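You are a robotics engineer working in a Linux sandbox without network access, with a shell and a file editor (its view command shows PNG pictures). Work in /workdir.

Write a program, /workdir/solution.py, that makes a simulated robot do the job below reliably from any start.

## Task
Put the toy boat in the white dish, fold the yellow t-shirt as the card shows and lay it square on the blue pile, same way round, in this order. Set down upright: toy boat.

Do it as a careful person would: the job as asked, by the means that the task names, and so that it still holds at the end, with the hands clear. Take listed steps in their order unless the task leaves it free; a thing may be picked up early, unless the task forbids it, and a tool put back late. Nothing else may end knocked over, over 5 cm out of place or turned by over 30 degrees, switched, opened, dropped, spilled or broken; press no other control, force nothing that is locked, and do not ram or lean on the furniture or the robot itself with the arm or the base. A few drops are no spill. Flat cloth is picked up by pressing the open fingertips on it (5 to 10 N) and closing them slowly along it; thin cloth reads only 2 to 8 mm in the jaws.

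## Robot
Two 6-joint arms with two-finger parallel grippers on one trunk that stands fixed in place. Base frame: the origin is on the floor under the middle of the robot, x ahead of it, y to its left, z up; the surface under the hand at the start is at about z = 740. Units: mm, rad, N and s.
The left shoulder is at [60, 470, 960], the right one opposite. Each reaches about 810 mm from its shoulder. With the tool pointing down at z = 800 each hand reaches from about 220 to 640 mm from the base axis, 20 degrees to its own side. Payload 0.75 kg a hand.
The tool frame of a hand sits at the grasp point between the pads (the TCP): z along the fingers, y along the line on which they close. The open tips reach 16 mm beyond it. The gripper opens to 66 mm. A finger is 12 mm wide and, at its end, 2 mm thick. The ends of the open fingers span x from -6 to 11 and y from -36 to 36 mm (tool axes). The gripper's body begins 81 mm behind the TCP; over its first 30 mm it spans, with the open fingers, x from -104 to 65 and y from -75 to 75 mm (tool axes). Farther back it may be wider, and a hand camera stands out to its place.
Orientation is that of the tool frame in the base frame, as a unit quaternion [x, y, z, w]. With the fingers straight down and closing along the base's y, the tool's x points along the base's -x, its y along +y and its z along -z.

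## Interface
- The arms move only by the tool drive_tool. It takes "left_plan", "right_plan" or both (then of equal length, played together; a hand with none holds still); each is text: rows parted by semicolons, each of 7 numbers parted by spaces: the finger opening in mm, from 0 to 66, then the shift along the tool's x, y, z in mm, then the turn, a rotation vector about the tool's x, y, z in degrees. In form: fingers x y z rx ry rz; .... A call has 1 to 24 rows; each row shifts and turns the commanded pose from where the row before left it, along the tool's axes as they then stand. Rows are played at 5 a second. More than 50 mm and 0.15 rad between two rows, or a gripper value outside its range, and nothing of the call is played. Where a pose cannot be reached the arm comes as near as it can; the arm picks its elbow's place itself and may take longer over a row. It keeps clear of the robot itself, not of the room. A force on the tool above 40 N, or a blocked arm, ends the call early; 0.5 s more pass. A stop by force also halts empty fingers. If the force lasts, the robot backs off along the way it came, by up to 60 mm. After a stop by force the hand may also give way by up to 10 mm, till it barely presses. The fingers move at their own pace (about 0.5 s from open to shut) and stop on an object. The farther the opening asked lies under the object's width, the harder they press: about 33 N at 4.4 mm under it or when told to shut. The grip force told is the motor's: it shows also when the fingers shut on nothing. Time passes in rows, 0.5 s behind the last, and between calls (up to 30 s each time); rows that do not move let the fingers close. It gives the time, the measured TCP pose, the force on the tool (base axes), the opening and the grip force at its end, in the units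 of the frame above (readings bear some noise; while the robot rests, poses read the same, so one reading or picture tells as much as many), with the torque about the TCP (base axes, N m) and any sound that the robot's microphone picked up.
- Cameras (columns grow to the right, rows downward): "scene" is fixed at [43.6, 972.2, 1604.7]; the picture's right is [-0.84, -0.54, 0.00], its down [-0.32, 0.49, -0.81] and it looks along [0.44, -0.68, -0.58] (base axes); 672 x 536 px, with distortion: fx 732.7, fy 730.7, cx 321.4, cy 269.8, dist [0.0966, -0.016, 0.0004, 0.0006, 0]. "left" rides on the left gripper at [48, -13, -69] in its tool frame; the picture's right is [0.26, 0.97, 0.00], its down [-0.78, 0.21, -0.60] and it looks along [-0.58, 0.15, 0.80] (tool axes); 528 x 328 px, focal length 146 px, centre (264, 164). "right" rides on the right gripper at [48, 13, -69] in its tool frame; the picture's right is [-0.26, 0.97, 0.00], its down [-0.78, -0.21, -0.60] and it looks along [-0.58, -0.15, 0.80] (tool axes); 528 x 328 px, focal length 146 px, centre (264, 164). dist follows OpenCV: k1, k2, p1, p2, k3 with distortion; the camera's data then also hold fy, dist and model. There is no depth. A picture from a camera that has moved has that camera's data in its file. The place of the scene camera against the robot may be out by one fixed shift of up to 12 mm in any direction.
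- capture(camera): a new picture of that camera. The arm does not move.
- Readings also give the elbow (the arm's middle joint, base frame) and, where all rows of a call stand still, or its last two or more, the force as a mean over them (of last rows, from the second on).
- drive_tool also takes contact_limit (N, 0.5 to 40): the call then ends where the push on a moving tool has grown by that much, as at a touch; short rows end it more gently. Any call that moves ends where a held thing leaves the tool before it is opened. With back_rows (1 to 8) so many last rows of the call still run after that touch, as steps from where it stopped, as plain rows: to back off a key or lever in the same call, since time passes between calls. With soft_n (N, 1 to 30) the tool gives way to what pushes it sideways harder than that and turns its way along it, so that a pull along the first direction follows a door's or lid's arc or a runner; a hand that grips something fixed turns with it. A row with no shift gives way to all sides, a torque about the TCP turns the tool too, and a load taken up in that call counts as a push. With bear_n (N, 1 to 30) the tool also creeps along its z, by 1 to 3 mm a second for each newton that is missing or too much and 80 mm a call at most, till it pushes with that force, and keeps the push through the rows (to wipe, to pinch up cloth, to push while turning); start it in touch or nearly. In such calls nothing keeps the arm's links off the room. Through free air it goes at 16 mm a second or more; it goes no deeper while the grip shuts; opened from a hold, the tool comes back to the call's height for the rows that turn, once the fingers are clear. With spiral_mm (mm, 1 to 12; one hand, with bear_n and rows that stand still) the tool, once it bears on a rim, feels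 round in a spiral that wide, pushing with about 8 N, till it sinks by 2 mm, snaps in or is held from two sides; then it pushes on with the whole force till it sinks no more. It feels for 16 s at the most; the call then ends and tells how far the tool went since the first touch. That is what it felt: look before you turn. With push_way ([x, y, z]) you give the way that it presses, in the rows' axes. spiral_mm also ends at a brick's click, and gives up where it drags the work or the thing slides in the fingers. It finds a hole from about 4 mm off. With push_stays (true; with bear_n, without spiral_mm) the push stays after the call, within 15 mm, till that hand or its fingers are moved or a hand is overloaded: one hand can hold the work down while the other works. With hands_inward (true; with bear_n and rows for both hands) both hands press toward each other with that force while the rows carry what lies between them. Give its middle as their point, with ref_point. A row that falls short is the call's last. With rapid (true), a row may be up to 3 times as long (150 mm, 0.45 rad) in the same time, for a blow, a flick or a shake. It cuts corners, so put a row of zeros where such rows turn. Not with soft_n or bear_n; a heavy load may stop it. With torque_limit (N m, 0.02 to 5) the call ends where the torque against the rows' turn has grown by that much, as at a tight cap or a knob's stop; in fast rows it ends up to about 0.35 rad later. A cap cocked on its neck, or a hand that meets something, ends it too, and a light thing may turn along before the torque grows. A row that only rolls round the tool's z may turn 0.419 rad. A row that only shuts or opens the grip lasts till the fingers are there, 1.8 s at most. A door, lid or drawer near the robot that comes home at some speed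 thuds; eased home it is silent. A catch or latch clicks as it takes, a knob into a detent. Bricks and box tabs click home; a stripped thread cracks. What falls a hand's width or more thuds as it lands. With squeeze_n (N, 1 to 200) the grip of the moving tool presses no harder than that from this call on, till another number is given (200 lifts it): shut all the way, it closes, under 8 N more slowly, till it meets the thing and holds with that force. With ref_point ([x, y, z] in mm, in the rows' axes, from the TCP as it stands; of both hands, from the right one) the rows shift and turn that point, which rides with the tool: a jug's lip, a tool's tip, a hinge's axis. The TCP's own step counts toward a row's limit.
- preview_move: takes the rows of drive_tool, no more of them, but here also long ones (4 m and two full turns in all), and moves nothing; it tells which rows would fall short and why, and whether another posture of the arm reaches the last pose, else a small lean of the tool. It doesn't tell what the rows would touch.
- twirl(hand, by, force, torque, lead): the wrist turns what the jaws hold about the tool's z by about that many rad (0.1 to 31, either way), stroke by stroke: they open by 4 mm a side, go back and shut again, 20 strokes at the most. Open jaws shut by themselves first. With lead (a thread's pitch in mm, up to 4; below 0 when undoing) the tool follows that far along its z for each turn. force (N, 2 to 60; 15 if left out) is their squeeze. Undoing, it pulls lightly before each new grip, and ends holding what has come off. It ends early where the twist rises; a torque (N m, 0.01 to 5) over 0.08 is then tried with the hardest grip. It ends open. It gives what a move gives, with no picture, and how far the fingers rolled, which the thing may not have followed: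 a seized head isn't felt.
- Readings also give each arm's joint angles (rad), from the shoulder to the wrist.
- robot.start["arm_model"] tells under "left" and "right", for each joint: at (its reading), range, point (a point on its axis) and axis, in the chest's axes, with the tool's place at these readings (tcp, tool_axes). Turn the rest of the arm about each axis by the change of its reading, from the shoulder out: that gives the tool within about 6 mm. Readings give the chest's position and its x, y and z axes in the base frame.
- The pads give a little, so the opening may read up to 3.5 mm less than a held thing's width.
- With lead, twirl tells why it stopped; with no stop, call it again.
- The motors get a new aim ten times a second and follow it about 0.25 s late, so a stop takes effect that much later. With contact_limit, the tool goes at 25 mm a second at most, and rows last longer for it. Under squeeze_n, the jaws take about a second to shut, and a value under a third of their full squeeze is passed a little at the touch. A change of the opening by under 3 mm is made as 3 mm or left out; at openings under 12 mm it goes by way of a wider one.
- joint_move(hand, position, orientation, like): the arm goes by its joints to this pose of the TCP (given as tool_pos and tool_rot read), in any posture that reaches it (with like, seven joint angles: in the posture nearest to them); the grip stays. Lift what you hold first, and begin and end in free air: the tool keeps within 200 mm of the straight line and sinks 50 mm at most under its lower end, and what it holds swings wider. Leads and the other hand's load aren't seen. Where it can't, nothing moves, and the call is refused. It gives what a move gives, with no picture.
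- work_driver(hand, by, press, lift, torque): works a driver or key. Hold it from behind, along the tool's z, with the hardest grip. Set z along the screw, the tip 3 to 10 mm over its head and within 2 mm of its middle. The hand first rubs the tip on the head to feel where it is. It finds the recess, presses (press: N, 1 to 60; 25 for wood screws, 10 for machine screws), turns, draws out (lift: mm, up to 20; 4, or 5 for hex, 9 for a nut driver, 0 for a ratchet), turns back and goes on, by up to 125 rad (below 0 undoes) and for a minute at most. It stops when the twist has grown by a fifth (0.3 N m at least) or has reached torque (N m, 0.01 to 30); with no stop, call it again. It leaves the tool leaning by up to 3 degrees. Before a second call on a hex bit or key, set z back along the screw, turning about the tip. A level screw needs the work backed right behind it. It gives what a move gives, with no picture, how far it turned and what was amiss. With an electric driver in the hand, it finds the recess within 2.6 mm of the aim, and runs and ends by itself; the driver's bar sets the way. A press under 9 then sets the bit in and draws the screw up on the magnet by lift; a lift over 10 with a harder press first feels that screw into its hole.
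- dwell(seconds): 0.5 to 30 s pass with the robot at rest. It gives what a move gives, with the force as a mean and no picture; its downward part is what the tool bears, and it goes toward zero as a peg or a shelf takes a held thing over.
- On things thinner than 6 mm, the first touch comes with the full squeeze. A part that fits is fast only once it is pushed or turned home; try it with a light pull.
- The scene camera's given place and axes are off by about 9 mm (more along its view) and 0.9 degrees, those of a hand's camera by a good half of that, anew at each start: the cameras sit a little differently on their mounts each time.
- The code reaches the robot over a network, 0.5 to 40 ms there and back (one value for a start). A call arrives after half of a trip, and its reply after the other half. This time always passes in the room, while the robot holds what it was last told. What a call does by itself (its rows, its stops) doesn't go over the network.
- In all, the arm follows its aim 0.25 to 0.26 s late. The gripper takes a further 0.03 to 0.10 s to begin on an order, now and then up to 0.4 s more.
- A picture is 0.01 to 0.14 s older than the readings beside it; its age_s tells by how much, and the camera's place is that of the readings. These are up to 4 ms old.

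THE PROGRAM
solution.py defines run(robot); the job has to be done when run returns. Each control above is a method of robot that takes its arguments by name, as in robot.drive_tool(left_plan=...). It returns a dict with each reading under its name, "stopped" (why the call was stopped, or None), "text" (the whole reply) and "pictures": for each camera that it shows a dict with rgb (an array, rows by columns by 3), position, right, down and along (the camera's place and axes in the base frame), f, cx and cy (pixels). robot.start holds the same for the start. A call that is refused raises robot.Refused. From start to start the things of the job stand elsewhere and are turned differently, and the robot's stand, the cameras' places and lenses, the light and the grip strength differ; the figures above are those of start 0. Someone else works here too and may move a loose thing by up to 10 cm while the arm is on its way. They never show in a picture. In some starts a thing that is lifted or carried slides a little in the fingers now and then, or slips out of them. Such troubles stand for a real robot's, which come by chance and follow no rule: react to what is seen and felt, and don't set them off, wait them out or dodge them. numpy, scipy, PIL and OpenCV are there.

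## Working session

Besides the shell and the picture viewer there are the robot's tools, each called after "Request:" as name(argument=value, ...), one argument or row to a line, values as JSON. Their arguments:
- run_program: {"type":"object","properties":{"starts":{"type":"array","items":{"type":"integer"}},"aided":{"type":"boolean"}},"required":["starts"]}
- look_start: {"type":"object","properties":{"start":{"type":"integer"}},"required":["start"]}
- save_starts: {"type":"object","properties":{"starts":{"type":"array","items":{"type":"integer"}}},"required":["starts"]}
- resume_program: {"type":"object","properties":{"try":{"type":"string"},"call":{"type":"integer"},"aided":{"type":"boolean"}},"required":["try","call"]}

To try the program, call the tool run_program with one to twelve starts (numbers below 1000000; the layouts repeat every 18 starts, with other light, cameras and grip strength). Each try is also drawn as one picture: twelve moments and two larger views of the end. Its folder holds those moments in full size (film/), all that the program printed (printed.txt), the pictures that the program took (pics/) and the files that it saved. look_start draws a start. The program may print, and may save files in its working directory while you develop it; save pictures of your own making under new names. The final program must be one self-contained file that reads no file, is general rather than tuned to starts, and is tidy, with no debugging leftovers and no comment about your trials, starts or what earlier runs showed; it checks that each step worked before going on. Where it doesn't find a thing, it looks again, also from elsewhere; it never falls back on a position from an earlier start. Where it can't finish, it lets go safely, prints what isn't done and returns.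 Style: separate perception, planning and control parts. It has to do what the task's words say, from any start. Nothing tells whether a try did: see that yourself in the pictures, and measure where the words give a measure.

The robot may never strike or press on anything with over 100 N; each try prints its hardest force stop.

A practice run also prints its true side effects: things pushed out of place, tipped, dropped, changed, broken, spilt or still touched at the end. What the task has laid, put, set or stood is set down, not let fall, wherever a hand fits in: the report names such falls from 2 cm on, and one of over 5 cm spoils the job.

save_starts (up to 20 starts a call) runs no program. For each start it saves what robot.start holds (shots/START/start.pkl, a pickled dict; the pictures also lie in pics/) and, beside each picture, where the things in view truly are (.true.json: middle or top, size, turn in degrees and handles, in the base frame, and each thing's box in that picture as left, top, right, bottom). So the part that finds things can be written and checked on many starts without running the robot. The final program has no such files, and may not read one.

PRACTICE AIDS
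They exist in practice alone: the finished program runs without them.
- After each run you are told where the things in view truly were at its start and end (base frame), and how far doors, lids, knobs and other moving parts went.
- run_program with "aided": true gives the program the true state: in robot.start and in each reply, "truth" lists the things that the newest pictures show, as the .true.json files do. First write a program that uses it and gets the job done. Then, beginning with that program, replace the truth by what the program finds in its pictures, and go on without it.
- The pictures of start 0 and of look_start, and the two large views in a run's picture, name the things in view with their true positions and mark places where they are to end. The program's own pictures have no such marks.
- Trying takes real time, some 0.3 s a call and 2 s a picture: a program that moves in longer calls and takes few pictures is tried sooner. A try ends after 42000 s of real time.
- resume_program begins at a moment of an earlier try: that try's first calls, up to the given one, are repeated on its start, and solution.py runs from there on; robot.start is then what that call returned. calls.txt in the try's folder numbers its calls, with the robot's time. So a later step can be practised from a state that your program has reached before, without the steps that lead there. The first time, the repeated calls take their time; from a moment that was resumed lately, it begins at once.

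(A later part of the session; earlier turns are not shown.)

```bash
cd /workdir/dev; cat src/p55_clothplan.py src/p60_job.py
```

```text
# ======================================================================================
# Planning: where the shirt is laid
# ======================================================================================

PINCH_REACH = 720.0
EDGE_INSET = 12.0
FOLD_AT = 210.0
SEAM_ALLOWANCE = 6.0
SHIRT_FOOTPRINT = traced([(0, 52), (45, 135), (110, 222), (190, 195), (180, 158), (430, 156), (430, -156),
                          (180, -158), (190, -195), (110, -222), (45, -135), (0, -52)], 30)


def spare_reach(hand, tips):
    """How much farther from its shoulder the hand could bring its fingertips; less so close to the trunk."""
    tips = np.asarray(tips)
    height = tips[..., 2] - TABLE_Z
    most = np.interp(height, [0, 50, 160, 260, 360, 460, 520], [722, 752, 778, 778, 768, 740, 718])
    cramped = np.maximum(270 - 0.3 * height - tips[..., 0], 0) * (tips[..., 2] < TRUNK_TOP)
    return most - 1.7 * cramped - norm(tips[..., :2] - SHOULDER[hand][:2])


def shift_into_reach(tips):
    """The same small shift added to all of {hand: point}, so that the hands get there."""
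    shift = np.zeros(3)
    for _ in range(20):
        for hand, tip in tips.items():
            spare = spare_reach(hand, tip + shift)
            shift[:2] -= 0.5 * min(spare, 0) * unit(spare_reach(hand, tip + shift + np.eye(2, 3)) - spare)
            shift[0] += max(215 - (tip + shift)[0], 0) * (tip[2] < TRUNK_TOP + 20)
    return {hand: tip + shift for hand, tip in tips.items()}


def free_table(room):
    """For each cell of the ROOM grid, how far cloth lying there is from harm."""
    return np.minimum.reduce([room.pile.distance(ROOM.xy), room.dish.distance(ROOM.xy) - 12,
                              room.card.distance(ROOM.xy) - 10, ROOM.depth(ROOM.fill(room.table)) + 30,
                              ROOM.xy[..., 0] - TRUNK_FACE])


def margins(room, origins, yaw, footprint, reaches):
    """For each origin, the room to spare round a footprint and in the (hand, point, distance) reaches."""
    spare = [ROOM.sample(free_table(room), origins[:, None] + turned(footprint, yaw), -100.0).min(axis=1)]
    spare += [most - norm(origins + turned(point, yaw) - SHOULDER[hand][:2]) for hand, point, most in reaches]
    return -10 * np.logaddexp.reduce(-np.array(spare) / 10)


def best_frame(room, grid, yaws, footprint, reaches):
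    """Of the frames with an origin on the grid and one of the yaws (degrees), the one with most to spare."""
    origins, yaws = grid.xy.reshape(-1, 2), np.radians(yaws)
    spare = np.array([margins(room, origins, yaw, footprint, reaches) for yaw in yaws])
    best_yaw, best_origin = np.unravel_index(spare.argmax(), spare.shape)
    print('best_frame', origins[best_origin], np.degrees(yaws[best_yaw]), spare.max())  #DBG
    return Frame(origins[best_origin], yaws[best_yaw])


def plan_open_lay(room):
    """Where a shirt that hangs from two tips first touches the table; it is laid from there along -u."""
    footprint = traced([(-350, 250), (-290, 250), (-240, 175), (-90, 175), (-90, -175), (-240, -175),
                        (-290, -250), (-350, -250)], 30)
    return best_frame(room, Grid((480, -340), (660, 0), 10), np.arange(-15, 31, 5), footprint,
                      [("left", (0, 200), 735), ("right", (0, -200), 735),
                       ("left", (-110, 150), 690), ("right", (-110, -150), 690)])


def plan_hem_swap(room):
    """Where the hem is put down so that either hand reaches either corner; u points away from the body."""
    footprint = traced([(20, 170), (20, -170), (-250, -170), (-250, 170), (20, 170)], 30)
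    return best_frame(room, Grid((340, -140), (460, 60), 10), np.arange(70, 101, 5), footprint,
                      [(hand, (0, v), PINCH_REACH) for hand in HANDS for v in (-150, 150)] + [("left", (-180, 150), 750)])


def plan_sleeve_grasps(cloth, room, tried):
    """The two tips of the cloth that are likeliest its sleeves: sharp, far apart and away from the hem.

    A heap's longest lobe is rather the collar. Pairs of points in `tried` come last.
    """
    tips, hem = cloth.tips(), cloth.stitched_edge()
    worth = np.array([400 * sharpness for _, _, sharpness in tips])
    points = np.array([tip for tip, _, _ in tips]).reshape(-1, 2)
    if len(tips) > 2 and CLOTH.area(cloth.mask) < 45000:
        worth[np.argmax(norm(points - cloth.points.mean(axis=0)) + worth)] -= 120
    elif len(hem) >= 30:
        worth -= 200 * (norm(points[:, None] - hem).min(axis=1) < 70)

    def score(pair):
        ends = points[list(pair)]
        repeats = sum(norm(ends[:, None] - earlier).min(axis=0).max() < 55 for earlier in tried)
        return worth[list(pair)].sum() + norm(ends[0] - ends[1]) - 300 * repeats + 0.1 * (ends[0, 1] - ends[1, 1])

    for pair in sorted(itertools.permutations(range(len(tips)), 2), key=score, reverse=True):
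        grasps = {hand: off_the_things(room, Grasp(points[k] + direction(tips[k][1]) * 16, tips[k][1]))
                  for hand, k in zip(HANDS, pair)}
        if None not in grasps.values() and takeable(room, grasps):
            return grasps
    return None


def takeable(room, grasps):
    """Whether both hands can pinch at their grasps at once, without crossing."""
    apart = grasps["left"].point - grasps["right"].point
    return (all(norm(grasp.point - SHOULDER[hand][:2]) < PINCH_REACH for hand, grasp in grasps.items())
            and apart[1] > -80 and norm(apart) > 140 and pinch_poses(room, grasps, TABLE_Z) is not None)


def fold_line(u):
    """How far from the shirt's middle its sides are folded in. The hem's half is narrower, to stay hidden."""
    return np.interp(u, [150, 420], [91, 78])


def folded_in(point, short):
    """Where a pinched point of the shirt's side has to be taken, with what the pinch and the bend use up."""
    u, v = point
    return np.array([u - 2, np.sign(v) * (fold_line(u) - 26 - 0.44 * (abs(v) - fold_line(u)) + short)])


def plan_strip(room, frame, sleeve):
    """Where to draw the shirt by its left side, so that both hands reach what the later folds need."""
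    footprint = traced([(15, 55), (45, 85), (430, 90), (440, 0), (430, -100), (45, -85), (15, -55)], 30)
    reaches = [("left", (420, 70), 672), ("right", (420, -70), 700), ("right", (210, -72), 700)]
    shifts = Grid((-40, 0), (40, 120), 5).xy.reshape(-1, 2)
    best, best_score = frame, -np.inf
    for turn in np.radians(np.arange(-6, 9, 2)):
        pulls = shifts[(np.abs(shifts[:, 0]) <= 10 + shifts[:, 1]) & (shifts[:, 1] + turn * LENGTH >= 0)]
        origins = frame.world(pulls)
        hem_down = spare_reach("left", at_height(origins + turned((40, 66), frame.yaw + turn), TABLE_Z + 44))
        score = (np.minimum(margins(room, origins, frame.yaw + turn, footprint, reaches), 0) + np.minimum(hem_down, 0) / 2
                 - np.maximum(235 - origins[:, 0], 0) / 3 - 0.15 * norm(pulls) - 40 * abs(turn))
        score[(origins + turned(sleeve, frame.yaw + turn))[:, 0] < min(212, frame.world(sleeve)[0] - 0.1)] = -np.inf
        if score.max() > best_score:
            best, best_score = Frame(origins[score.argmax()], frame.yaw + turn), score.max()
    return best


def hem_path(frame, tip, yaw):
    """Points that take a pinched corner of the hem over toward the collar.

    Jaws that close across the strip leave a loop of slack, so such a hand stops earlier.
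    """
    start, v = frame.local(tip)
    end = 2 * (FOLD_AT + 16 + 30 * np.cos(yaw - frame.yaw) ** 2) - start
    share, heights = np.array([0.04, 0.2, 0.45, 0.68, 0.88, 1.0]), np.array([30, 80, 112, 112, 76, 44])
    return np.column_stack([frame.world([(start + (end - start) * t, v) for t in share]), TABLE_Z + heights])


def plan_fold_grasps(cloth, package):
    """Where the hands take the package by its fold: near enough to the sides to catch the flaps as well."""
    local, grasps = package.local(cloth.points), {}
    for hand in HANDS:
        side = -MIRROR[hand]
        v = side * (np.percentile(side * local[np.abs(local[:, 0] - package.size[0] / 2 + 45) < 15, 1], 99) - 22)
        u = local[np.abs(local[:, 1] - v) < 8, 0].max() - 19
        grasps[hand] = Grasp(package.world((u, v)), package.yaw + np.pi, package.yaw - side * np.pi / 2)
    return grasps


def laying_paths(grips):
    """For each hand, the (u, v, height) on the pile that lay the hanging package down taut, collar first.

    `grips` tells how far from the collar, and how far to the left of its middle, each hand holds it.
    """
    collar = 6 + (np.mean([length for length, _ in grips.values()]) + 34) / 2
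    paths = {}
    for hand, (length, v) in grips.items():
        first, last = collar - 9, collar - length
        paths[hand] = np.array([(first, v, length + 36), (first - 3, v, length), ((first + last) / 2, v, length / 2 + 12),
                                (last + 16, v, 42), (last, v, 14)])
    return paths


def over_pile(pile, points):
    return np.concatenate([pile.world(points[..., :2]), PILE_TOP + points[..., 2:]], axis=-1)


def plan_pile_place(pile, paths):
    """The pile, shifted to its right as far as it takes for both hands to follow their paths over it."""
    for aside in np.arange(0.0, 240.0, 4.0):
        place = pile._replace(centre=pile.world((0, -aside)))
        if all(spare_reach(hand, over_pile(place, path)).min() >= 0 for hand, path in paths.items()):
            return place
    raise Trouble("the pile is out of reach")


def pushing_poses(pile, place):
    """First and last pose of two spread fingertips that push the pile sideways to a place, and square with it."""
    way = np.sign(pile.local(place.centre)[1])
    axes = tool_axes(place.yaw - np.pi / 2, -0.35 * way)
    touch = -way * (pile.size[1] / 2 + 11)
    return [tip_pose(at_height(point, TABLE_Z + 13), axes)
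            for point in (pile.world((4, touch - 26 * way)), place.world((4, touch + 4 * way)))]


def flaws(package, cloth, pile):
    """In which ways a shirt on the pile is not folded neatly."""
    emblem = package.local(cloth.emblem)
    checks = {"it is not the size of the others": np.abs(package.size - pile.size - SEAM_ALLOWANCE).max() < 21,
              "something sticks out": package.distance(cloth.points).max() < 14,
              "its front is not on top, in the middle": len(emblem) > 20 and emblem[:, 0].mean() < 0
              and abs(emblem[:, 1].mean()) < 20,
              "it doesn't lie square on the pile": misplacement(package, pile) < 19}
    print('  size', package.size - pile.size - SEAM_ALLOWANCE, 'out', package.distance(cloth.points).max(), 'emblem', len(emblem), emblem.mean(axis=0) if len(emblem) else None, 'crease', cloth.creasing(package.world(Grid((-10, -60), (60, 60), 4).xy.reshape(-1, 2))))  #DBG
    return [flaw for flaw, passed in checks.items() if not passed]


def misplacement(package, pile):
    """How far the package's corners are at most from where they would be if it lay square on the pile."""
    return np.abs(pile.local(package.corners()) - pile.local(pile._replace(size=package.size).corners())).max()


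def plan_flat_lay(room):
    """The shirt's frame for folding: both hands must reach the hem, and the collar's end as well."""
    return best_frame(room, Grid((200, -400), (380, -100), 6), np.arange(10, 56, 3), SHIRT_FOOTPRINT,
                      [("left", (10, 146), 712), ("left", (415, 78), PINCH_REACH), ("left", (60, 70), PINCH_REACH),
                       ("right", (420, -146), PINCH_REACH), ("right", (415, -78), PINCH_REACH)])


# ======================================================================================
# The job: looking round
# ======================================================================================

# x, distance to the hand's own side, z, then yaw, lean and its azimuth in degrees inward
SURVEY_VIEWS = [(330, 170, 1090, 0, 8, 0), (400, 170, 1090, 10, 35, 10), (340, 160, 960, -30, 35, -5),
                (460, 190, 970, 45, 25, 50), (400, 320, 1100, 55, 35, 60), (310, 290, 990, 85, 25, 40),
                (400, 350, 950, 15, 35, 45), (340, 410, 1110, 0, 15, 0), (450, 250, 1060, -25, 25, 10),
                (250, 170, 1070, 10, 0, 0)]
SURVEY_SHIFTS = [(0, 0, 0), (35, 50, 30), (20, -50, 60)]
TRAVEL_STEP = 75.0


def survey_pose(hand, view):
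    x, side, z, *angles = view
    yaw, lean, toward = np.radians(angles)
    return Pose(np.array([x, -MIRROR[hand] * side, z], float),
                tool_axes(MIRROR[hand] * yaw, lean, MIRROR[hand] * toward))


def parked(hand):
    return survey_pose(hand, (330, 370, 1000, 15, 0, 0))


class Bench:
    """The robot at its table: arms, cameras and what stands where."""

    def __init__(self, robot):
        self.arms = Arms(robot)
        self.eyes = self.room = None
        self.busy = set()

    def survey(self):
        """Calibrates arms and cameras on a round of pictures, and finds the things in them."""
        arms = self.arms
        for hand in HANDS:
            arms.anchor(hand, survey_pose(hand, SURVEY_VIEWS[0]))
        for shift in SURVEY_SHIFTS:
            shots = []
            for view in SURVEY_VIEWS:
                arms.go({hand: moved(survey_pose(hand, view), np.array(shift)) for hand in HANDS})
                shots += [arms.capture(hand) for hand in HANDS]
            matches = Matches(shots)
            errors, agreeing = calibrate(matches)
            if agreeing >= 200:
                arms.set_offsets({hand: errors[hand][:6] for hand in HANDS})
                self.eyes = Eyes(arms, shots, errors)
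                self.dump = (shots, errors, matches.points())  #DBG
                self.room = find_room(shots, matches.points())
                if self.room is not None:
                    return shots
        raise Trouble("the table, the card, the pile or the dish can't be made out")

    def travel(self, poses, grips={}):
        """Takes empty hands to new poses, high enough over the things; the other hand makes room."""
        arms, poses = self.arms, dict(poses)
        for hand in list(poses):
            if other(hand) not in set(poses) | self.busy and norm(arms.goal[other(hand)].p - poses[hand].p) < 420:
                poses[other(hand)] = parked(other(hand))
        for hand in arms.adrift & set(poses):
            arms.move(Leg({hand: moved(arms.goal[hand], UP * max(TABLE_Z + 150 - arms.goal[hand].p[2], 0))}))
            arms.anchor(hand, arms.goal[hand])
        try:
            self._hop(poses, grips)
        except OutOfReach:
            self._hop({hand: parked(hand) for hand in poses}, {})
            self._hop(poses, grips)

    def _hop(self, poses, grips):
        arms, legs = self.arms, []
        for share in (0.15, 0.85):
            via = {}
            for hand, pose in poses.items():
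                between = blend(arms.goal[hand], pose, share)
                floor = TABLE_Z + min(125, 30 + 0.6 * norm((pose.p - arms.goal[hand].p)[:2]))
                via[hand] = moved(between, UP * max(floor - between.p[2], 0))
            legs.append(Leg(via, grips if share > 0.5 else {}, TRAVEL_STEP))
        arms.move(*legs, Leg(poses, step=40), Leg())

    def look(self, targets, distance, yaw=None):
        """One picture for each hand and its target."""
        self.travel({hand: view_pose(hand, target, distance, yaw) for hand, target in targets.items()},
                    dict.fromkeys(targets, OPEN))
        return [self.eyes.shoot(hand) for hand in targets]

    def withdraw(self):
        self.travel({hand: parked(hand) for hand in HANDS}, dict.fromkeys(HANDS, OPEN))


def nearest_hand(point):
    return min(HANDS, key=lambda hand: norm(point[:2] - SHOULDER[hand][:2]))


# ======================================================================================
# The job: the boat
# ======================================================================================

SEARCH_SPOTS = [(450, -250), (450, 0), (450, 250), (560, -350), (600, -100), (600, 200), (300, -150), (400, -500)]


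class BoatJob:
    """Stands the boat in the dish; where one hand can't reach both, the other takes over on the way."""

    def __init__(self, bench, shots):
        self.bench, self.arms = bench, bench.arms
        self.shirt = find_yellow(shots, bench.room, TABLE_Z + 25)
        boat = find_boat(shots, BENCH, DECK_Z)
        self.near = boat.centre if boat else np.array(SEARCH_SPOTS[0])

    def locate(self, name, find, near, distance):
        """Measures a thing from close above; if it isn't near, looks all over the table for it."""
        spots, target, close = iter([near, *np.array(SEARCH_SPOTS)]), near, True
        for _ in range(14):
            shots = self.bench.look({nearest_hand(target): at_height(target, DECK_Z)}, distance if close else 380)
            thing = find(shots, Grid.around(target, 150, 1.25) if close else BENCH)
            if thing and close and norm(thing.centre - target) < 40:
                return thing
            target, close = thing.centre if thing else next(spots, None), thing is not None
            if target is None:
                break
        raise Trouble(f"the {name} can't be found")

    def locate_dish(self):
        room = self.bench.room
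        dish = self.locate("dish", lambda shots, grid: find_dish(shots, grid, [room.card, room.pile]), room.dish.centre, 290)
        print('dish', dish, DBG.R.truth.get('white dish', {}).get('centre'))  #DBG
        self.bench.room = room._replace(dish=dish)

    def locate_boat(self):
        boat = self.locate("boat", lambda shots, grid: find_boat(shots, grid, DECK_Z), self.near, 220)
        print('boat', boat, DBG.R.truth.get('toy boat', {}).get('centre'))  #DBG
        self.near = boat.centre
        return boat

    def take(self, hand, pose):
        arms = self.arms
        self.bench.travel({hand: moved(pose, UP * 40)}, {hand: 52.0})
        arms.move(Leg({hand: moved(pose, UP * 6)}, step=20))
        arms.settle([hand])
        arms.move(Leg({hand: pose}), Leg(grips={hand: SHUT}), squeeze_n=20)
        print('grip', arms.opening[hand], arms.tip(hand) - tip_of(pose))  #DBG
        if arms.opening[hand] < 12:
            raise Mishap("the fingers missed the boat")

    def bring(self, hand, start, end):
        """Carries the boat low over the table, to just above where it is to stand."""
        route = low_route(tip_of(start)[:2], tip_of(end)[:2], obstacle_heights(self.bench.room, self.shirt))
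        joints = np.linspace(inverse(hand, start), inverse(hand, end), len(route))
        held = self.arms.move(*(Leg({hand: tip_pose([x, y, TABLE_Z + 8 + lift], forward(hand, q).R)}, step=35)
                                for q, (x, y, lift) in zip(joints, route)), Leg())
        self.near = self.arms.tip(hand)[:2]
        if not held or self.arms.opening[hand] < 12:
            raise Mishap("the boat slipped or the move was cut short")

    def set_down(self, hand, pose):
        arms = self.arms
        arms.move(Leg({hand: moved(pose, UP * 12)}, step=20))
        arms.settle([hand])
        arms.move(Leg({hand: moved(pose, -UP * 2)}, step=7), Leg())
        print('down', arms.opening[hand], arms.tip(hand) - tip_of(pose), arms.force[hand])  #DBG

    def let_go(self, hand):
        """Opens the fingers, once whatever they still hold is down."""
        arms = self.arms
        if 12 < arms.opening[hand] < 45 and arms.tip(hand)[2] > TABLE_Z + 30:
            arms.move(Leg({hand: moved(arms.goal[hand], UP * (TABLE_Z + 10 - arms.tip(hand)[2]))}, step=8), contact_limit=6)
        arms.move(Leg(grips={hand: 46.0}), Leg(), Leg({hand: moved(arms.goal[hand], UP * 70)}, step=25), squeeze_n=200)

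    def carry(self, hand, take, stand):
        dish = self.bench.room.dish
        self.take(hand, take)
        self.bring(hand, take, stand)
        if dish.distance(tip_of(stand)) < 0 and not rim_shows(self.bench.eyes.shoot(hand), dish):
            print("The dish has been moved.")
            self.bring(hand, stand, take)
            stand = take
        self.set_down(hand, stand)

    def run(self):
        for _ in range(10):
            self.locate_dish()
            boat, room = self.locate_boat(), self.bench.room
            if room.dish.distance(boat.corners()).max() < -3:
                return
            plan = plan_boat(room, self.shirt, boat)
            if plan is None:
                raise Trouble("the boat or the dish is out of reach")
            try:
                self.carry(*plan)
            except Mishap as mishap:
                print("Trying again:", mishap)
            self.let_go(plan.hand)
        raise Trouble("the boat is not in the dish")
```

```bash
cd /workdir/dev; cat src/p70_cloth.py src/p75_spread.py
```

```text
# ======================================================================================
# The job: handling cloth
# ======================================================================================

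MIDDLE = np.array([400.0, -120.0])


class ClothHands:
    """Pinches, carries and lets go of cloth with one hand or both.

    `tips` and `axes` hold where the last planned leg leaves each hand that grips the cloth.
    """

    def __init__(self, bench):
        self.bench, self.arms = bench, bench.arms
        self.tips, self.axes = {}, {}

    def _press_and_shut(self, poses, opening, firmly):
        """Presses the open fingertips on the cloth and shuts them; leaning ones slide ahead as they press."""
        arms = self.arms
        poses = {hand: moved(pose, at_height(pose.R[:, 2], 0) * -15) for hand, pose in poses.items()}
        self.bench.travel({h: moved(pose, UP * 45) for h, pose in poses.items()}, dict.fromkeys(poses, opening))
        arms.move(Leg({h: moved(pose, UP * 16) for h, pose in poses.items()}, step=15))
        if any(arms.tip(hand)[2] > tip_of(pose)[2] + 32 for hand, pose in poses.items()):
            raise Mishap("something is in the fingers' way")
        arms.settle(list(poses), tries=1)
        arms.move(Leg({h: moved(pose, -UP * 2) for h, pose in poses.items()}, step=9))
        arms.move(Leg(grips=dict.fromkeys(poses, opening), rows=4), bear_n=10.0 if firmly else 7.0)
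        t0 = arms.time  #DBG
        steps = np.linspace(opening, SHUT, int(np.ceil(opening / (6 if firmly else 9))) + 1)[1:]
        easing = 0.4 if firmly else 1.1
        arms.move(*(Leg({h: moved(pose, UP * (easing * k - 1)) for h, pose in poses.items()}, dict.fromkeys(poses, grip))
                    for k, grip in enumerate([*steps, SHUT])))
        print('  shut %.1f' % (arms.time - t0), *[(h, arms.opening[h], arms.robot.last[h + '_grasp_force'], tip_of(poses[h]), arms.tip(h) - tip_of(poses[h]), round(np.degrees(yaw_of(poses[h].R))), round(np.degrees(np.arccos(-poses[h].R[2, 2])))) for h in poses], 'FIRM' * firmly)  #DBG
        for hand in poses:
            arms.book_creep(hand)
            self.tips[hand], self.axes[hand] = tip_of(arms.goal[hand]), arms.goal[hand].R
        self.bench.busy = set(self.tips)

    def pinch(self, grasps, opening=32.0, z=TABLE_Z):
        """Pinches up cloth with each hand at its grasp; one that stays empty tries harder, and a little elsewhere."""
        for inset, turn in ((0.0, 0.0), (10.0, 0.5), (22.0, -0.5)):
            todo = {hand: inside(grasp._replace(inward=grasp.inward + turn), inset)
                    for hand, grasp in grasps.items() if hand not in self.tips}
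            poses = pinch_poses(self.bench.room, todo, z, {hand: self.arms.goal[hand] for hand in self.tips})
            if poses is None and len(todo) == 2:
                return self._pinch_in_turn(grasps, opening)
            if poses is None:
                raise Mishap("the cloth is out of reach")
            self._press_and_shut(poses, min(opening + inset, OPEN), firmly=inset > 0)
            empty = [hand for hand in poses if self.arms.opening[hand] < 1.0]
            if not empty:
                return
            self.release(empty)
        raise Mishap("the fingers don't catch the cloth")

    def _pinch_in_turn(self, grasps, opening):
        """For grasps close together: the right hand takes hold first, then leans out of the left one's way."""
        self.pinch({"right": grasps["right"]}, opening)
        toward = heading(grasps["left"].point - grasps["right"].point)
        self.axes["right"] = leaned(self.arms.goal["right"], 0.55, toward).R
        self.carry(self.shift(UP * 20, 15))
        self.pinch({"left": grasps["left"]}, opening)

    def leg(self, tips, step=30.0):
        """Takes the fingertips straight to {hand: point}."""
        self.tips.update(tips)
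        return [Leg({hand: tip_pose(tip, self.axes[hand]) for hand, tip in tips.items()}, step=step)]

    def shift(self, by, step=30.0):
        return self.leg({hand: tip + by for hand, tip in self.tips.items()}, step)

    def span(self):
        return norm(self.tips["left"] - self.tips["right"])

    def lift_apart(self, height, span):
        """Raises both hands and draws them at least `span` apart."""
        out = unit(self.tips["left"] - self.tips["right"]) * max(span - self.span(), 0) / 2
        return self.leg(shift_into_reach({hand: tip + UP * height - MIRROR[hand] * out for hand, tip in self.tips.items()}))

    def arc(self, ends, heights, end_z):
        """Takes the fingertips to {hand: place} on half an ellipse each, as a page is turned."""
        starts, legs = dict(self.tips), []
        self.axes = {hand: tool_axes(yaw_of(self.axes[hand])) for hand in ends}
        for angle in np.linspace(0, np.pi, 7)[1:]:
            share, floor = (1 - np.cos(angle)) / 2, np.interp(angle, [0, np.pi / 2], [TABLE_Z + 5, end_z])
            legs += self.leg({h: at_height(starts[h][:2] * (1 - share) + ends[h] * share, floor + heights[h] * np.sin(angle))
                              for h in ends}, 22)
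        return legs

    def pair(self, frame, u, span, z, step, upright=False):
        """Takes both hands to either side of a frame's axis, turning them about their middle."""
        middle, apart = (self.tips["left"] + self.tips["right"]) / 2, self.tips["left"] - self.tips["right"]
        turn = wrap(frame.yaw + np.pi / 2 - heading(apart))
        pieces, legs = int(abs(turn) / 0.35) + 1, []
        for t in np.arange(1, pieces + 1) / pieces:
            half = at_height(direction(heading(apart) + turn * t), 0) * (norm(apart) * (1 - t) + span * t) / 2
            centre = middle * (1 - t) + at_height(frame.world((u, 0)), z) * t
            tips = shift_into_reach({"left": centre + half, "right": centre - half})
            for hand in HANDS:
                self.axes[hand] = rot_z(turn / pieces) @ self.axes[hand]
                if upright:
                    natural = azimuth(hand, tips[hand])
                    self.axes[hand] = tool_axes(natural + np.clip(wrap(yaw_of(self.axes[hand]) - natural), -0.9, 0.9))
            legs += self.leg(tips, step)
        return legs

    def carry(self, *ways):
        """Plays lists of legs and checks that the cloth is still held."""
        if not self.arms.move(*itertools.chain(*ways)) or any(self.arms.opening[hand] < 0.6 for hand in self.tips):
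            raise Mishap("the cloth slipped or the move was cut short")

    def release(self, hands=None, opening=28.0, away={}):
        """Opens the fingers and lifts them off, first a little way aside if `away` says so."""
        arms, hands = self.arms, hands or list(self.tips)
        if not hands:
            return
        aside = {hand: moved(arms.goal[hand], at_height(away.get(hand, (0, 0)), 0)) for hand in hands}
        arms.move(Leg(grips=dict.fromkeys(hands, opening)), Leg(),
                  *(Leg({hand: moved(aside[hand], UP * rise) for hand in hands}, step=step) for rise, step in ((6, 15), (70, 32))))
        for hand in hands:
            del self.tips[hand]
        self.bench.busy = set(self.tips)

    def put_down(self):
        """Lets go of whatever is held; cloth that hangs is first lowered onto the middle of the table."""
        arms = self.arms
        holding = [hand for hand in self.tips if arms.opening[hand] > 0.6 and arms.tip(hand)[2] > TABLE_Z + 130]
        if holding:
            hand = holding[0]
            if other(hand) in self.tips:
                self.release([other(hand)])
            self.bench.travel({other(hand): parked(other(hand))})
            self.axes[hand] = tool_axes(azimuth(hand, MIDDLE))
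            arms.move(*self.leg({hand: at_height(MIDDLE + (0, -60), max(arms.tip(hand)[2], TABLE_Z + 300))}),
                      *self.leg({hand: at_height(MIDDLE + (0, 60), TABLE_Z + 50)}))
        self.release()


# ======================================================================================
# The job: spreading the shirt out
# ======================================================================================

HEM_SPAN = 2 * HALF_WIDTH - 24
FREE_SPAN = 272.0
ROUNDS = 16


class Spreader:
    """Turns a heap into a shirt that lies flat and face down.

    Stretched between two of its tips and laid down, the shirt soon shows its hem.
    Held by the hem's corners, it hangs open.
    """

    def __init__(self, bench, hands):
        self.bench, self.hands, self.arms = bench, hands, bench.arms
        self.flat = plan_flat_lay(bench.room)
        self.tried = []

    def overview(self):
        shots = []
        for x in (275, 505):
            shots += self.bench.look({"left": (x, 40, TABLE_Z), "right": (x, -280, TABLE_Z)}, 400, 0.0)
        return Cloth(shots, self.bench.room, TABLE_Z + 5)

    def hang(self, frame, u, span, height, step):
        return self.hands.pair(frame, u, span, TABLE_Z + height, step, upright=True)

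    def stretch(self, frame, u, height):
        """Draws the hands apart until the cloth between them holds them back; gives that distance."""
        hands, arms = self.hands, self.arms
        span = max(hands.span(), FREE_SPAN)
        hands.carry(hands.lift_apart(100, span), self.hang(frame, u, span, height, 44))
        while span < 560 and span - norm(arms.tip("left") - arms.tip("right")) < 42:
            span += 30
            hands.carry(self.hang(frame, u, span, height, 30))
            print('   stretch %.0f %.0f' % (span, norm(arms.tip("left") - arms.tip("right"))))  #DBG
        return norm(arms.tip("left") - arms.tip("right"))

    def open_up(self, cloth):
        """Stretches the shirt between its likely sleeves and lays it down toward the robot."""
        hands, frame = self.hands, plan_open_lay(self.bench.room)
        grasps = plan_sleeve_grasps(cloth, self.bench.room, self.tried)
        if grasps is None:
            raise Trouble("the shirt is out of reach")
        DBG.show('tips', cloth, [g.point for g in grasps.values()], [cloth.stitched_edge()])  #DBG
        self.tried.append([grasp.point for grasp in grasps.values()])
        hands.pinch(grasps)
        span = self.stretch(frame, -150, 460)
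        DBG.scene('stretch')  #DBG
        hands.carry(*(self.hang(frame, u, max(span - slack, FREE_SPAN), height, step)
                      for u, height, slack, step in ((-10, 440, 0, 30), (0, 405, 0, 12), (-270, 130, 0, 42), (-350, 40, 30, 36))))
        self.tried = [[tip[:2] for tip in hands.tips.values()]]
        hands.release()

    def lay_flat(self, grasps):
        """Lets the shirt hang from its hem and lays it on the table, collar first."""
        hands, frame = self.hands, self.flat
        hands.pinch(grasps)
        apart = norm(grasps["left"].point - grasps["right"].point)
        span = np.clip(HEM_SPAN - 10, apart, 1.25 * apart) + 4
        if DBG.lift_first:  #DBG
            here = hem_frame(grasps["left"].point, grasps["right"].point)  #DBG
            hands.carry(hands.shift(UP * 70), self.hang(here, LENGTH - 130, span, 330, 40), self.hang(here, LENGTH - 130, span, 500, 36), self.hang(frame, 10, span, 500, 36), self.hang(frame, -10, span, 450, 12))  #DBG
        else:  #DBG
            hands.carry(hands.shift(UP * 70), self.hang(frame, 170, span, 380, 40), self.hang(frame, 10, span, 465, 36), self.hang(frame, -10, span, 450, 12))  #DBG
        DBG.scene('hem')  #DBG
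        hands.carry(*(self.hang(frame, u, span, height, step)
                      for u, height, step in ((-5, 430, 20), (365, 40, 36), (390, 25, 25), (415, 7, 20))))
        hands.release(opening=24, away={hand: turned((8, -8 * MIRROR[hand]), frame.yaw) for hand in HANDS})

    def swap_hem(self, grasps):
        """Turns the hem to where each hand reaches the other's corner; gives those grasps."""
        hands, frame = self.hands, plan_hem_swap(self.bench.room)
        hands.pinch(grasps)
        hands.carry(hands.shift(UP * 70), self.hang(frame, -180, HEM_SPAN, 220, 40),
                    self.hang(frame, -25, HEM_SPAN, 35, 36), self.hang(frame, 0, HEM_SPAN, 10, 20))
        hands.release(opening=24)
        return hem_grasps(self.overview(), self.bench.room, Frame(frame.world((14 - LENGTH, 0)), frame.yaw), True)

    def run(self):
        """Gives the frame of the shirt once it lies ready for folding."""
        hangs = 0
        for _ in range(ROUNDS):
            cloth = self.overview()
            face_up, whole = cloth.printed > 1200, cloth.fit(FLAT_OUTLINE, self.flat)
            print('whole', whole, round(cloth.agreement(FLAT_OUTLINE, whole), 2), near_frame(whole, self.flat))  #DBG
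            if not face_up and cloth.agreement(FLAT_OUTLINE, whole) > 0.8 and near_frame(whole, self.flat):
                DBG.show('flat', cloth, [], [whole.world(FLAT_OUTLINE)])  #DBG
                return whole
            frame = cloth.fitted_hem() or cloth.stitched_hem()
            print('hem fit', 'F' if cloth.fitted_hem() else 'S' if frame else '-', frame, 'print', cloth.printed)  #DBG
            try:
                if frame and hangs < 3:
                    hangs += 1
                    grasps = hem_grasps(cloth, self.bench.room, frame, face_up)
                    DBG.show('hem', cloth, [g.point for g in grasps.values()], [frame.world(HEM_END)])  #DBG
                    if not takeable(self.bench.room, grasps):
                        grasps = self.swap_hem({other(hand): grasp for hand, grasp in grasps.items()})
                    self.lay_flat(grasps)
                else:
                    hangs = 0
                    self.open_up(cloth)
            except Mishap as mishap:
                print("Looking at the shirt again:", mishap)
                self.hands.put_down()
        raise Trouble("the shirt would not lie flat")


def hem_grasps(cloth, room, frame, face_up):
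    """The hem's corners, each for the hand that has to hold it if the shirt is to be laid face down."""
    grasps = {}
    for hand in HANDS:
        side = MIRROR[hand] if face_up else -MIRROR[hand]
        outward = frame.yaw + side * np.pi / 4
        near = norm(cloth.points - frame.world((LENGTH, side * HALF_WIDTH))) < 110
        if near.any():
            grasps[hand] = off_the_things(room, Grasp(cloth.farthest(direction(outward), near, 24), outward + np.pi))
        if grasps.get(hand) is None:
            raise Mishap("a corner of the hem can't be taken")
    return grasps


def near_frame(frame, wanted):
    ends = [(0, 0), (LENGTH, 0)]
    return norm(frame.world(ends) - wanted.world(ends)).max() < 55
```

```bash
cd /workdir/dev; cat src/p80_fold.py src/p85_stack.py; cat exp.py
```

```text
# ======================================================================================
# The job: folding the shirt
# ======================================================================================

LEFT_OUTLINE = np.vstack([COLLAR, SHOULDER_SEAM, SIDE_SEAM, HEM[HEM[:, 1] > -60]])
STRIP_SIDE = np.array([(u, fold_line(u)) for u in range(60, 401, 20)])
STRIP_OUTLINE = np.vstack([COLLAR, HEM[np.abs(HEM[:, 1]) < 60], STRIP_SIDE, mirrored(STRIP_SIDE)])


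class Folder:
    """Folds the face-down shirt: both sides in, then the hem to the collar. Side 1 is left, -1 right."""

    def __init__(self, bench, hands, frame):
        self.bench, self.hands, self.frame = bench, hands, frame
        self.cloth = None

    def view(self, u):
        return self.bench.look({"right": at_height(self.frame.world((u, 0)), TABLE_Z)}, 400, self.frame.yaw)

    def look(self, outline):
        """Sees the cloth afresh, and finds the shirt's frame by the part of its outline that should show."""
        self.cloth = Cloth(self.view(90) + self.view(340), self.bench.room, TABLE_Z + 10)
        self.frame = self.cloth.fit(outline, self.frame)
        print('frame', self.frame.centre, round(np.degrees(self.frame.yaw), 1), round(self.cloth.agreement(outline, self.frame), 2), ' '.join('%d:%d/%d' % (u, self.cloth.edge(self.frame, u, 1), self.cloth.edge(self.frame, u, -1)) for u in range(40, 440, 40)))  #DBG
        DBG.show('fold', self.cloth, [], [self.frame.world(outline), self.frame.world(STRIP_OUTLINE)])  #DBG
        if self.cloth.agreement(outline, self.frame, 18.0) < 0.6:
            raise Mishap("the shirt has lost its shape")

    def corner(self, side):
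        return self.frame.local(self.cloth.farthest(turned((1, side), self.frame.yaw), band=26))

    def sleeve(self, side):
        """The outermost place on a sleeve that the fingers can get at."""
        cloth, room = self.cloth, self.bench.room
        rim = cloth.points[(np.abs(cloth.depth(cloth.points) - 12) < 2) & (cloth.points[:, 0] > 215)
                           & (room.pile.distance(cloth.points) > 36)]
        local = self.frame.local(rim)
        return local[np.argmax(side * local[:, 1] - 0.012 * (local[:, 0] - 130) ** 2)]

    def bulge(self, side, first, last):
        """How far the cloth sticks out most over a fold line between two u, and where to take it there."""
        over, u = max((self.cloth.edge(self.frame, u, side) - fold_line(u), u) for u in range(first, last + 1, 15))
        return over, np.array([u, side * (fold_line(u) + over - EDGE_INSET)])

    def turn_in(self, points, onto=None, short=0.0, high=0.0):
        """Folds one side over, holding it at {hand: point}; the shirt is first drawn `onto` a new frame."""
        hands, frame = self.hands, self.frame
        side = np.sign(next(iter(points.values()))[1])
        hands.pinch({hand: Grasp(frame.world(point), frame.yaw - side * np.pi / 2) for hand, point in points.items()})
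        if onto is not None:
            self.frame = frame = onto
            hands.carry(hands.leg({hand: at_height(frame.world(point), TABLE_Z + 15) for hand, point in points.items()}, 16))
        ends = {hand: frame.world(folded_in(point, short)) for hand, point in points.items()}
        print('turn in', points, {hand: folded_in(point, short) for hand, point in points.items()})  #DBG
        heights = {hand: max(0.72 * (abs(v) - fold_line(u)), 45) + high for hand, (u, v) in points.items()}
        hands.carry(hands.arc(ends, heights, TABLE_Z + 13))
        hands.release(opening=24, away=dict.fromkeys(points, turned((0, -10 * side), frame.yaw)))

    def sides(self):
        """The right side, which only the right hand reaches, in two goes; the left with both hands."""
        self.look(FLAT_OUTLINE)
        if DBG.variant == 0:  #DBG
            self.turn_in({"right": self.corner(-1)}, short=26)  #DBG
        elif DBG.variant == 1:  #DBG
            self.turn_in({"right": np.array([350, EDGE_INSET - self.cloth.edge(self.frame, 350, -1)])}, short=6)  #DBG
        else:  #DBG
            self.turn_in({"right": self.corner(-1)}, short=20, high=55)  #DBG
        self.look(LEFT_OUTLINE)
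        self.turn_in({"right": self.sleeve(-1)})
        self.look(LEFT_OUTLINE)
        over, point = self.bulge(-1, 370, 400)
        if over > 20:
            self.turn_in({"right": point})
            self.look(LEFT_OUTLINE)
        sleeve = self.sleeve(1)
        self.turn_in({"right": sleeve, "left": self.corner(1)}, plan_strip(self.bench.room, self.frame, sleeve))

    def trim(self):
        """Rolls in what still sticks out over a fold line."""
        self.look(STRIP_OUTLINE)
        for _ in range(3):
            over, point = max((self.bulge(side, 70, 400) for side in (1, -1)), key=lambda bulge: bulge[0])
            if over < 20:
                return
            print('trim', over, point)  #DBG
            self.turn_in({nearest_hand(self.frame.world(point)): point})
            self.look(STRIP_OUTLINE)

    def hem(self):
        """Rolls the hem's half over the collar's, low and taut so that it lies down smooth."""
        hands, frame = self.hands, self.frame
        corners = {"left": self.corner(1), "right": self.corner(-1)}
        print('hem', corners)  #DBG
        hands.pinch({hand: Grasp(frame.world(corners[hand]), frame.yaw + np.pi, frame.yaw + MIRROR[hand] * 1.2)
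                     for hand in HANDS}, 36)
        paths = {hand: hem_path(frame, hands.tips[hand], yaw_of(hands.axes[hand])) for hand in HANDS}
        hands.carry(*(hands.leg(shift_into_reach({hand: paths[hand][k] for hand in HANDS}), step)
                      for k, step in enumerate((15, 25, 25, 25, 20, 12))))
        DBG.scene('hemdown')  #DBG
        hands.release(opening=24, away=dict.fromkeys(HANDS, turned((-8, 0), frame.yaw)))

    def package(self):
        """The folded shirt's box, which points from the collar to the fold, and the grasps to lift it by."""
        cloth = Cloth(self.view(50) + self.view(150), self.bench.room, TABLE_Z + 16)
        box = folded_box(cloth.mask, self.frame.yaw)
        grasps = plan_fold_grasps(cloth, box)
        print('package', box, round(np.degrees(box.yaw - self.frame.yaw), 1), [self.frame.local(g.point) for g in grasps.values()])  #DBG
        DBG.show('package', cloth, [g.point for g in grasps.values()], [traced(np.vstack([box.corners(), box.corners()[:1]]))])  #DBG
        if np.abs(box.size - self.bench.room.pile.size - (-15, 10)).max() > 45:
            raise Mishap("the shirt has not folded to the right size")
        return box, grasps, {hand: (self.frame.local(grasp.point)[0] - 3, box.local(grasp.point)[1] - 4 * MIRROR[hand])
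                             for hand, grasp in grasps.items()}

    def run(self):
        self.sides()
        self.trim()
        self.hem()
        return self.package()


# ======================================================================================
# The job: onto the pile
# ======================================================================================

BOTH_FLAPS = 4.0


class Stacker:
    """Turns the folded shirt over onto the pile.

    A pile that the right hand can't reach is slid nearer for that time; `home` is where it stood.
    """

    def __init__(self, bench, hands):
        self.bench, self.hands, self.arms = bench, hands, bench.arms
        self.home = None

    def view(self, box):
        return [shot for u in (-50, 45) for shot in self.bench.look({"left": at_height(box.world((u, 0)), PILE_TOP)}, 390, box.yaw)]

    def find_pile(self):
        """Measures the pile from straight above."""
        pile = self.bench.room.pile
        for _ in range(3):
            blue = largest(blue_mask(self.view(pile), PILE_TOP - 6))
            if CLOTH.area(blue) < 15000:
                raise Trouble("the pile can't be seen")
            seen, pile = pile, folded_box(blue, pile.yaw)
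            print('pile', pile, DBG.R.truth.get('folded blue t-shirt', {}).get('centre'), DBG.R.truth.get('folded blue t-shirt', {}).get('yaw'))  #DBG
            if norm(seen.centre - pile.centre) < 20:
                break
        self.bench.room = self.bench.room._replace(pile=pile)

    def push_pile(self, place):
        """Slides the pile sideways along the table."""
        arms, room = self.arms, self.bench.room
        self.home = self.home or room.pile
        first, last = pushing_poses(room.pile, place)
        self.bench.travel({"left": moved(first, UP * 90)}, {"left": OPEN})
        arms.move(Leg({"left": moved(first, UP * 6)}, step=25))
        arms.settle(["left"], tries=1)
        arms.move(Leg({"left": first}), Leg({"left": last}, step=10))
        print('pushed', room.pile.local(place.centre), arms.tip('left') - tip_of(last), arms.force['left'])  #DBG
        back = moved(last, unit(first.p - last.p) * 26)
        arms.move(Leg({"left": back}, step=20), Leg({"left": moved(back, UP * 100)}))
        self.bench.room = room._replace(pile=place)

    def fetch_pile(self, paths):
        self.find_pile()
        for _ in range(3):
            pile = self.bench.room.pile
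            place = plan_pile_place(pile, paths)
            if norm(place.centre - pile.centre) < 7:
                return
            self.push_pile(place._replace(centre=place.world((0, -10))))
            self.find_pile()

    def return_pile(self):
        if self.home is not None and abs(self.bench.room.pile.local(self.home.centre)[1]) > 15:
            self.push_pile(self.home)

    def take_fold(self, package, grasps):
        """Pinches the fold; a hand that has only the outer layer takes it again, nearer to the side."""
        hands = self.hands
        for again in (True, False):
            hands.pinch(grasps, 60)
            hands.carry(hands.shift(UP * 30, 12))
            print('fold held', self.arms.opening)  #DBG
            thin = [hand for hand in HANDS if self.arms.opening[hand] < BOTH_FLAPS]
            if not (thin and again):
                return
            hands.carry(hands.shift(-UP * 26, 12))
            hands.release(thin, opening=50)
            grasps = {hand: grasp._replace(point=grasp.point + turned((-10, -6 * MIRROR[hand]), package.yaw))
                      for hand, grasp in grasps.items()}

    def turn_over(self, package, grasps, grips):
        """Lifts the package by its fold, and lays it collar first so that its underside comes up."""
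        hands, paths = self.hands, laying_paths(grips)
        self.fetch_pile(paths)
        self.take_fold(package, grasps)
        pile = self.bench.room.pile
        (first, _, height), span = (paths["left"][0] + paths["right"][0]) / 2, grips["left"][1] - grips["right"][1]
        hands.carry(hands.pair(package, 0, span, TABLE_Z + height - 45, 22), hands.pair(package, -30, span, PILE_TOP + height, 22))
        print('hanging', self.arms.opening, grips)  #DBG
        hands.carry(hands.pair(pile, first, span, PILE_TOP + height, 34),
                    hands.leg({hand: over_pile(pile, paths[hand][0]) for hand in HANDS}))
        DBG.scene('over'); DBG.hands('over')  #DBG
        for k, step in enumerate((12, 22, 22, 14), 1):
            hands.carry(hands.leg({hand: over_pile(pile, paths[hand][k]) for hand in HANDS}, step))
            if k == 2: DBG.scene('mid'); DBG.hands('mid')  #DBG
        self.arms.settle(HANDS, 5.0, 1)
        print('laid', *[(self.arms.tip(h) - hands.tips[h], self.arms.opening[h]) for h in HANDS])  #DBG
        hands.release(opening=50, away=dict.fromkeys(HANDS, turned((-6, 0), pile.yaw)))

    def inspect(self):
        """What is amiss with the shirt on the pile."""
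        pile = self.bench.room.pile
        cloth = Cloth(self.view(pile), self.bench.room, PILE_TOP + 16)
        package = folded_box(cloth.mask, pile.yaw)
        print('on pile', package, pile, 'off', pile.local(package.centre), round(np.degrees(package.yaw - pile.yaw), 1), round(misplacement(package, pile), 1))  #DBG
        DBG.show('pile', cloth, [], [traced(np.vstack([b.corners(), b.corners()[:1]])) for b in (package, pile)])  #DBG
        return flaws(package, cloth, pile)

    def clear(self):
        """Lifts the shirt off the pile by a shoulder, so that it falls open, and puts the pile back."""
        hands, pile = self.hands, self.bench.room.pile
        for _ in range(3):
            yellow = CLOTH.depth(yellow_mask(self.view(pile), PILE_TOP + 10)) > 14
            on_pile = CLOTH.xy[yellow & (pile.distance(CLOTH.xy) < -22)]
            if len(on_pile) == 0:
                break
            point = on_pile[np.argmax(pile.local(on_pile) @ (1, -0.5))]
            try:
                hands.pinch({"left": Grasp(point, pile.yaw + np.pi)}, 36, PILE_TOP)
                hands.carry(hands.shift(UP * 120, 25), hands.leg({"left": at_height(pile.world((0, -40)), TABLE_Z + 470)}))
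            except Mishap as mishap:
                print("Trying again:", mishap)
            hands.put_down()
        self.find_pile()
        self.return_pile()


# ======================================================================================
# The whole job
# ======================================================================================

ATTEMPTS = 4


def fold_and_stack(bench, boat_job):
    """Spreads, folds and stacks the shirt, and starts over as long as the result isn't neat."""
    hands = ClothHands(bench)
    stacker, amiss = Stacker(bench, hands), []
    try:
        for _ in range(ATTEMPTS):
            if amiss:
                print("Folding the shirt again:", "; ".join(amiss))
                stacker.clear()
            try:
                frame = Spreader(bench, hands).run()
                boat_job.run()
                stacker.turn_over(*Folder(bench, hands, frame).run())
                amiss = stacker.inspect()
            except Mishap as mishap:
                amiss = [str(mishap)]
                hands.put_down()
            if not amiss:
                return
        raise Trouble("; ".join(amiss))
    finally:
        hands.put_down()
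        stacker.return_pile()


def run(robot):
    bench = Bench(robot)
    DBG.bench = bench  #DBG
    undone = ["the toy boat is not in the dish", "the t-shirt is not folded neatly on the pile"]
    try:
        boat_job = BoatJob(bench, bench.survey())
        DBG.surveyed()  #DBG
        boat_job.run()
        del undone[0]
        fold_and_stack(bench, boat_job)
        print("Done.")
    except (Trouble, robot.Refused) as trouble:
        print(f"Not done: {' and '.join(undone)} ({trouble}).")
        DBG.trace()  #DBG
    bench.withdraw()
import sys; sys.path.insert(0,'/workdir/dev')
from harness import *
from core import *
from viz import *
import traceback,core
class _Room:
    def __new__(c,*a): return Room(*(a[:3]+a[-1:]))
class _U(pickle.Unpickler):
    def find_class(s,m,n): return _Room if n=='Room' else super().find_class(m,n)
def unp(f): return _U(open(f,'rb')).load()
WORK=Grid((120,-460),(720,480),1.25)
def overview(B,R,tag,c=-140,z=745):
    S=[]
    for x in (250,490):
        S+=B.look({'left':np.array([x,c+150,z]),'right':np.array([x,c-150,z])},400,0.0)
    save(B,R,tag,S,z); return S
def save(B,R,tag,S,z=745):
    m,q=mosaic(S,WORK,z); im=top(m,scale=170); axes(im,WORK); t=R.truth.get('yellow t-shirt')
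    if t:
        for i,p in enumerate(t['own_corners']): dot(im,WORK,p,t=str(i))
        dot(im,WORK,t['neck'],t='n')
    cv2.imwrite(f'm_{tag}.png',im)
    slim=[]
    for s in S:
        import copy; s=copy.copy(s); s.colour=s.colour.astype(np.float16); s.free=s.free.astype(np.float16); slim.append(s)
    pickle.dump((slim,t,B.room),open(f's_{tag}.pkl','wb'))
    R.say(tag,{k:v for k,v in (t or {}).items() if k not in('box','name','corners')})
def scene(R,tag):
    p=R.capture(camera='scene')['pictures']['scene']; cv2.imwrite(f'v_{tag}.png',np.asarray(p['rgb'])[...,::-1])
def prefix(robot,boat=True):
    R=Spy(robot); B=Bench(R); S=B.survey(); pickle.dump(B.dump+(R.truth,),open('survey.pkl','wb')); R.say('surveyed')
    pickle.dump((B.eyes.errors,B.eyes.free,B.eyes.tint,B.room),open('bench.pkl','wb'))
    if boat:
        try: BoatJob(B,S).run()
        except Exception: traceback.print_exc(file=sys.stdout)
        R.say('boat done',R.truth.get('toy boat'))
    return R,B,S
def keys(R):
    t=R.truth['yellow t-shirt']; return np.array(t['own_corners']),np.array(t['neck']),np.array(t['centre'])

def resumed(robot,src):
    R=Spy(robot); R.start=R.dwell(seconds=0.5); B=Bench(R)
    E,free,tint,B.room=unp(f'/workdir/runs/{src}/bench.pkl'); pickle.dump((E,free,tint,B.room),open('bench.pkl','wb'))
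    B.arms.set_offsets({h:E[h][:6] for h in HANDS}); ey=Eyes.__new__(Eyes); ey.arms,ey.errors,ey.free,ey.tint=B.arms,E,free,tint; B.eyes=ey
    R.capture(camera='left'); R.capture(camera='right')
    return R,B,ClothHands(B)
def two(x,y,s,z): return {'left':np.array([x,y+s/2,z],float),'right':np.array([x,y-s/2,z],float)}
def arc(C,ends,height,step=22,n=6,zend=752):
    t=C.tips(); L=[]
    for a in np.linspace(0,np.pi,n+1)[1:]:
        L.append(C.leg({h:at_height(t[h][:2]+(ends[h][:2]-t[h][:2])*(1-np.cos(a))/2,745+(zend-745)*min(1,2*a/np.pi)+(height[h] if isinstance(height,dict) else height)*np.sin(a)) for h in ends},step))
    return L
def near(B,R,tag,p=(400,-150),hand='right'):
    S=B.look({hand:np.array([p[0]-110,p[1],745.])},400,0.0)+B.look({hand:np.array([p[0]+110,p[1],745.])},400,0.0); save(B,R,tag,S); return S
def ymask(S,grid=WORK,z=748):
    m,q=mosaic(S,grid,z); return ndimage.binary_fill_holes(largest(grid.closed(grid.opened(is_yellow(m)&(q>0),3),4)))
def one(B,R,tag,p,d=330,hand='right',z=748):
    S=B.look({hand:at_height(p,745.)},d,0.0); save(B,R,tag,S,z); return S
V=lambda *a: np.array(a,float)
RUN=int(os.getcwd().split('/')[-1].split('_')[0]) if '_start' in os.getcwd() else 0
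def show(R,tag,cl,S,B,marks=(),lines=()):
    G=Grid((120,-520),(720,420),1.5) if 'pile' not in tag and tag!='st' else Grid(B.room.pile.centre-(160,250),B.room.pile.centre+(160,250),0.8); m,q=mosaic(S,G,cl.z if hasattr(cl,'z') else 750); im=top(m,scale=170); axes(im,G); t=R.truth.get('yellow t-shirt')
    if t:
        for i,p in enumerate(t['own_corners']): dot(im,G,p,t=str(i))
        dot(im,G,t['neck'],t='n')
    for p in marks: dot(im,G,p,(255,0,0),3)
    for L in lines:
        for p in L: dot(im,G,p,(0,150,0),1)
    cv2.imwrite(f'm_{tag}.png',im); import copy; slim=[]
    for s in S:
        s=copy.copy(s); s.colour=s.colour.astype(np.float16); s.free=s.free.astype(np.float16); slim.append(s)
    pickle.dump((slim,t,B.room),open(f's_{tag}.pkl','wb'))
    R.say(tag,*[(t or {}).get(k) for k in('own_corners','neck','top_z')])
def load(f):
    S,t,room=unp(f'/workdir/runs/{f}.pkl')
    for s in S: s.colour=s.colour.astype(np.float32); s.free=s.free.astype(np.float32)
    return S,t,room

def hook(R,B):
    n=[0]
    def sh(tag,cl,marks=(),lines=()):
        n[0]+=1; show(R,f'{n[0]:02d}{tag}',cl,cl.shots,B,marks,lines)
    def sc(tag):
        n[0]+=1; scene(R,f'{n[0]:02d}{tag}'); t=R.truth.get('yellow t-shirt') or {}
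        R.say(tag,t.get('own_corners'),t.get('neck'),*[B.arms.tip(h) for h in HANDS],list(B.arms.opening.values()))
    def hs(tag):
        S=[B.eyes.shoot(h) for h in HANDS]; pickle.dump((S,R.truth.get('yellow t-shirt'),B.room),open(f'h_{tag}.pkl','wb'))
    DBG.show=sh; DBG.scene=sc; DBG.R=R; DBG.hands=hs
def stereo(R,B,tag='st'):
    p=B.room.pile; S=[]
    for u,v,dyaw in ((-70,60,0),(-70,-60,0),(0,0,0),(-110,0,0)):
        S+=B.look({'left':at_height(p.world((u,v)),800.)},290,p.yaw+dyaw)
    show(R,tag,None,S,B); R.say('pile',R.truth.get('folded blue t-shirt'))

def whole(robot,attempts=1,variant=None,stop=None):
    R=Spy(robot); core.ATTEMPTS=attempts; DBG.R=R; DBG.variant=R.no%3 if variant is None else variant; DBG.lift_first=R.no%2
    def surveyed():
        B=DBG.bench; hook(R,B); pickle.dump((B.eyes.errors,B.eyes.free,B.eyes.tint,B.room),open('bench.pkl','wb')); R.say('surveyed',B.room.pile,R.truth.get('folded blue t-shirt'))
    DBG.surveyed=surveyed; DBG.trace=lambda: traceback.print_exc(file=sys.stdout)
    if stop: core.fold_and_stack=stop
    try: core.run(R)
    except Exception: traceback.print_exc(file=sys.stdout)
    try:
        B=DBG.bench
        if not stop: stereo(R,B); B.withdraw()
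    except Exception: traceback.print_exc(file=sys.stdout)
    R.say('end',R.truth.get('toy boat'))
```

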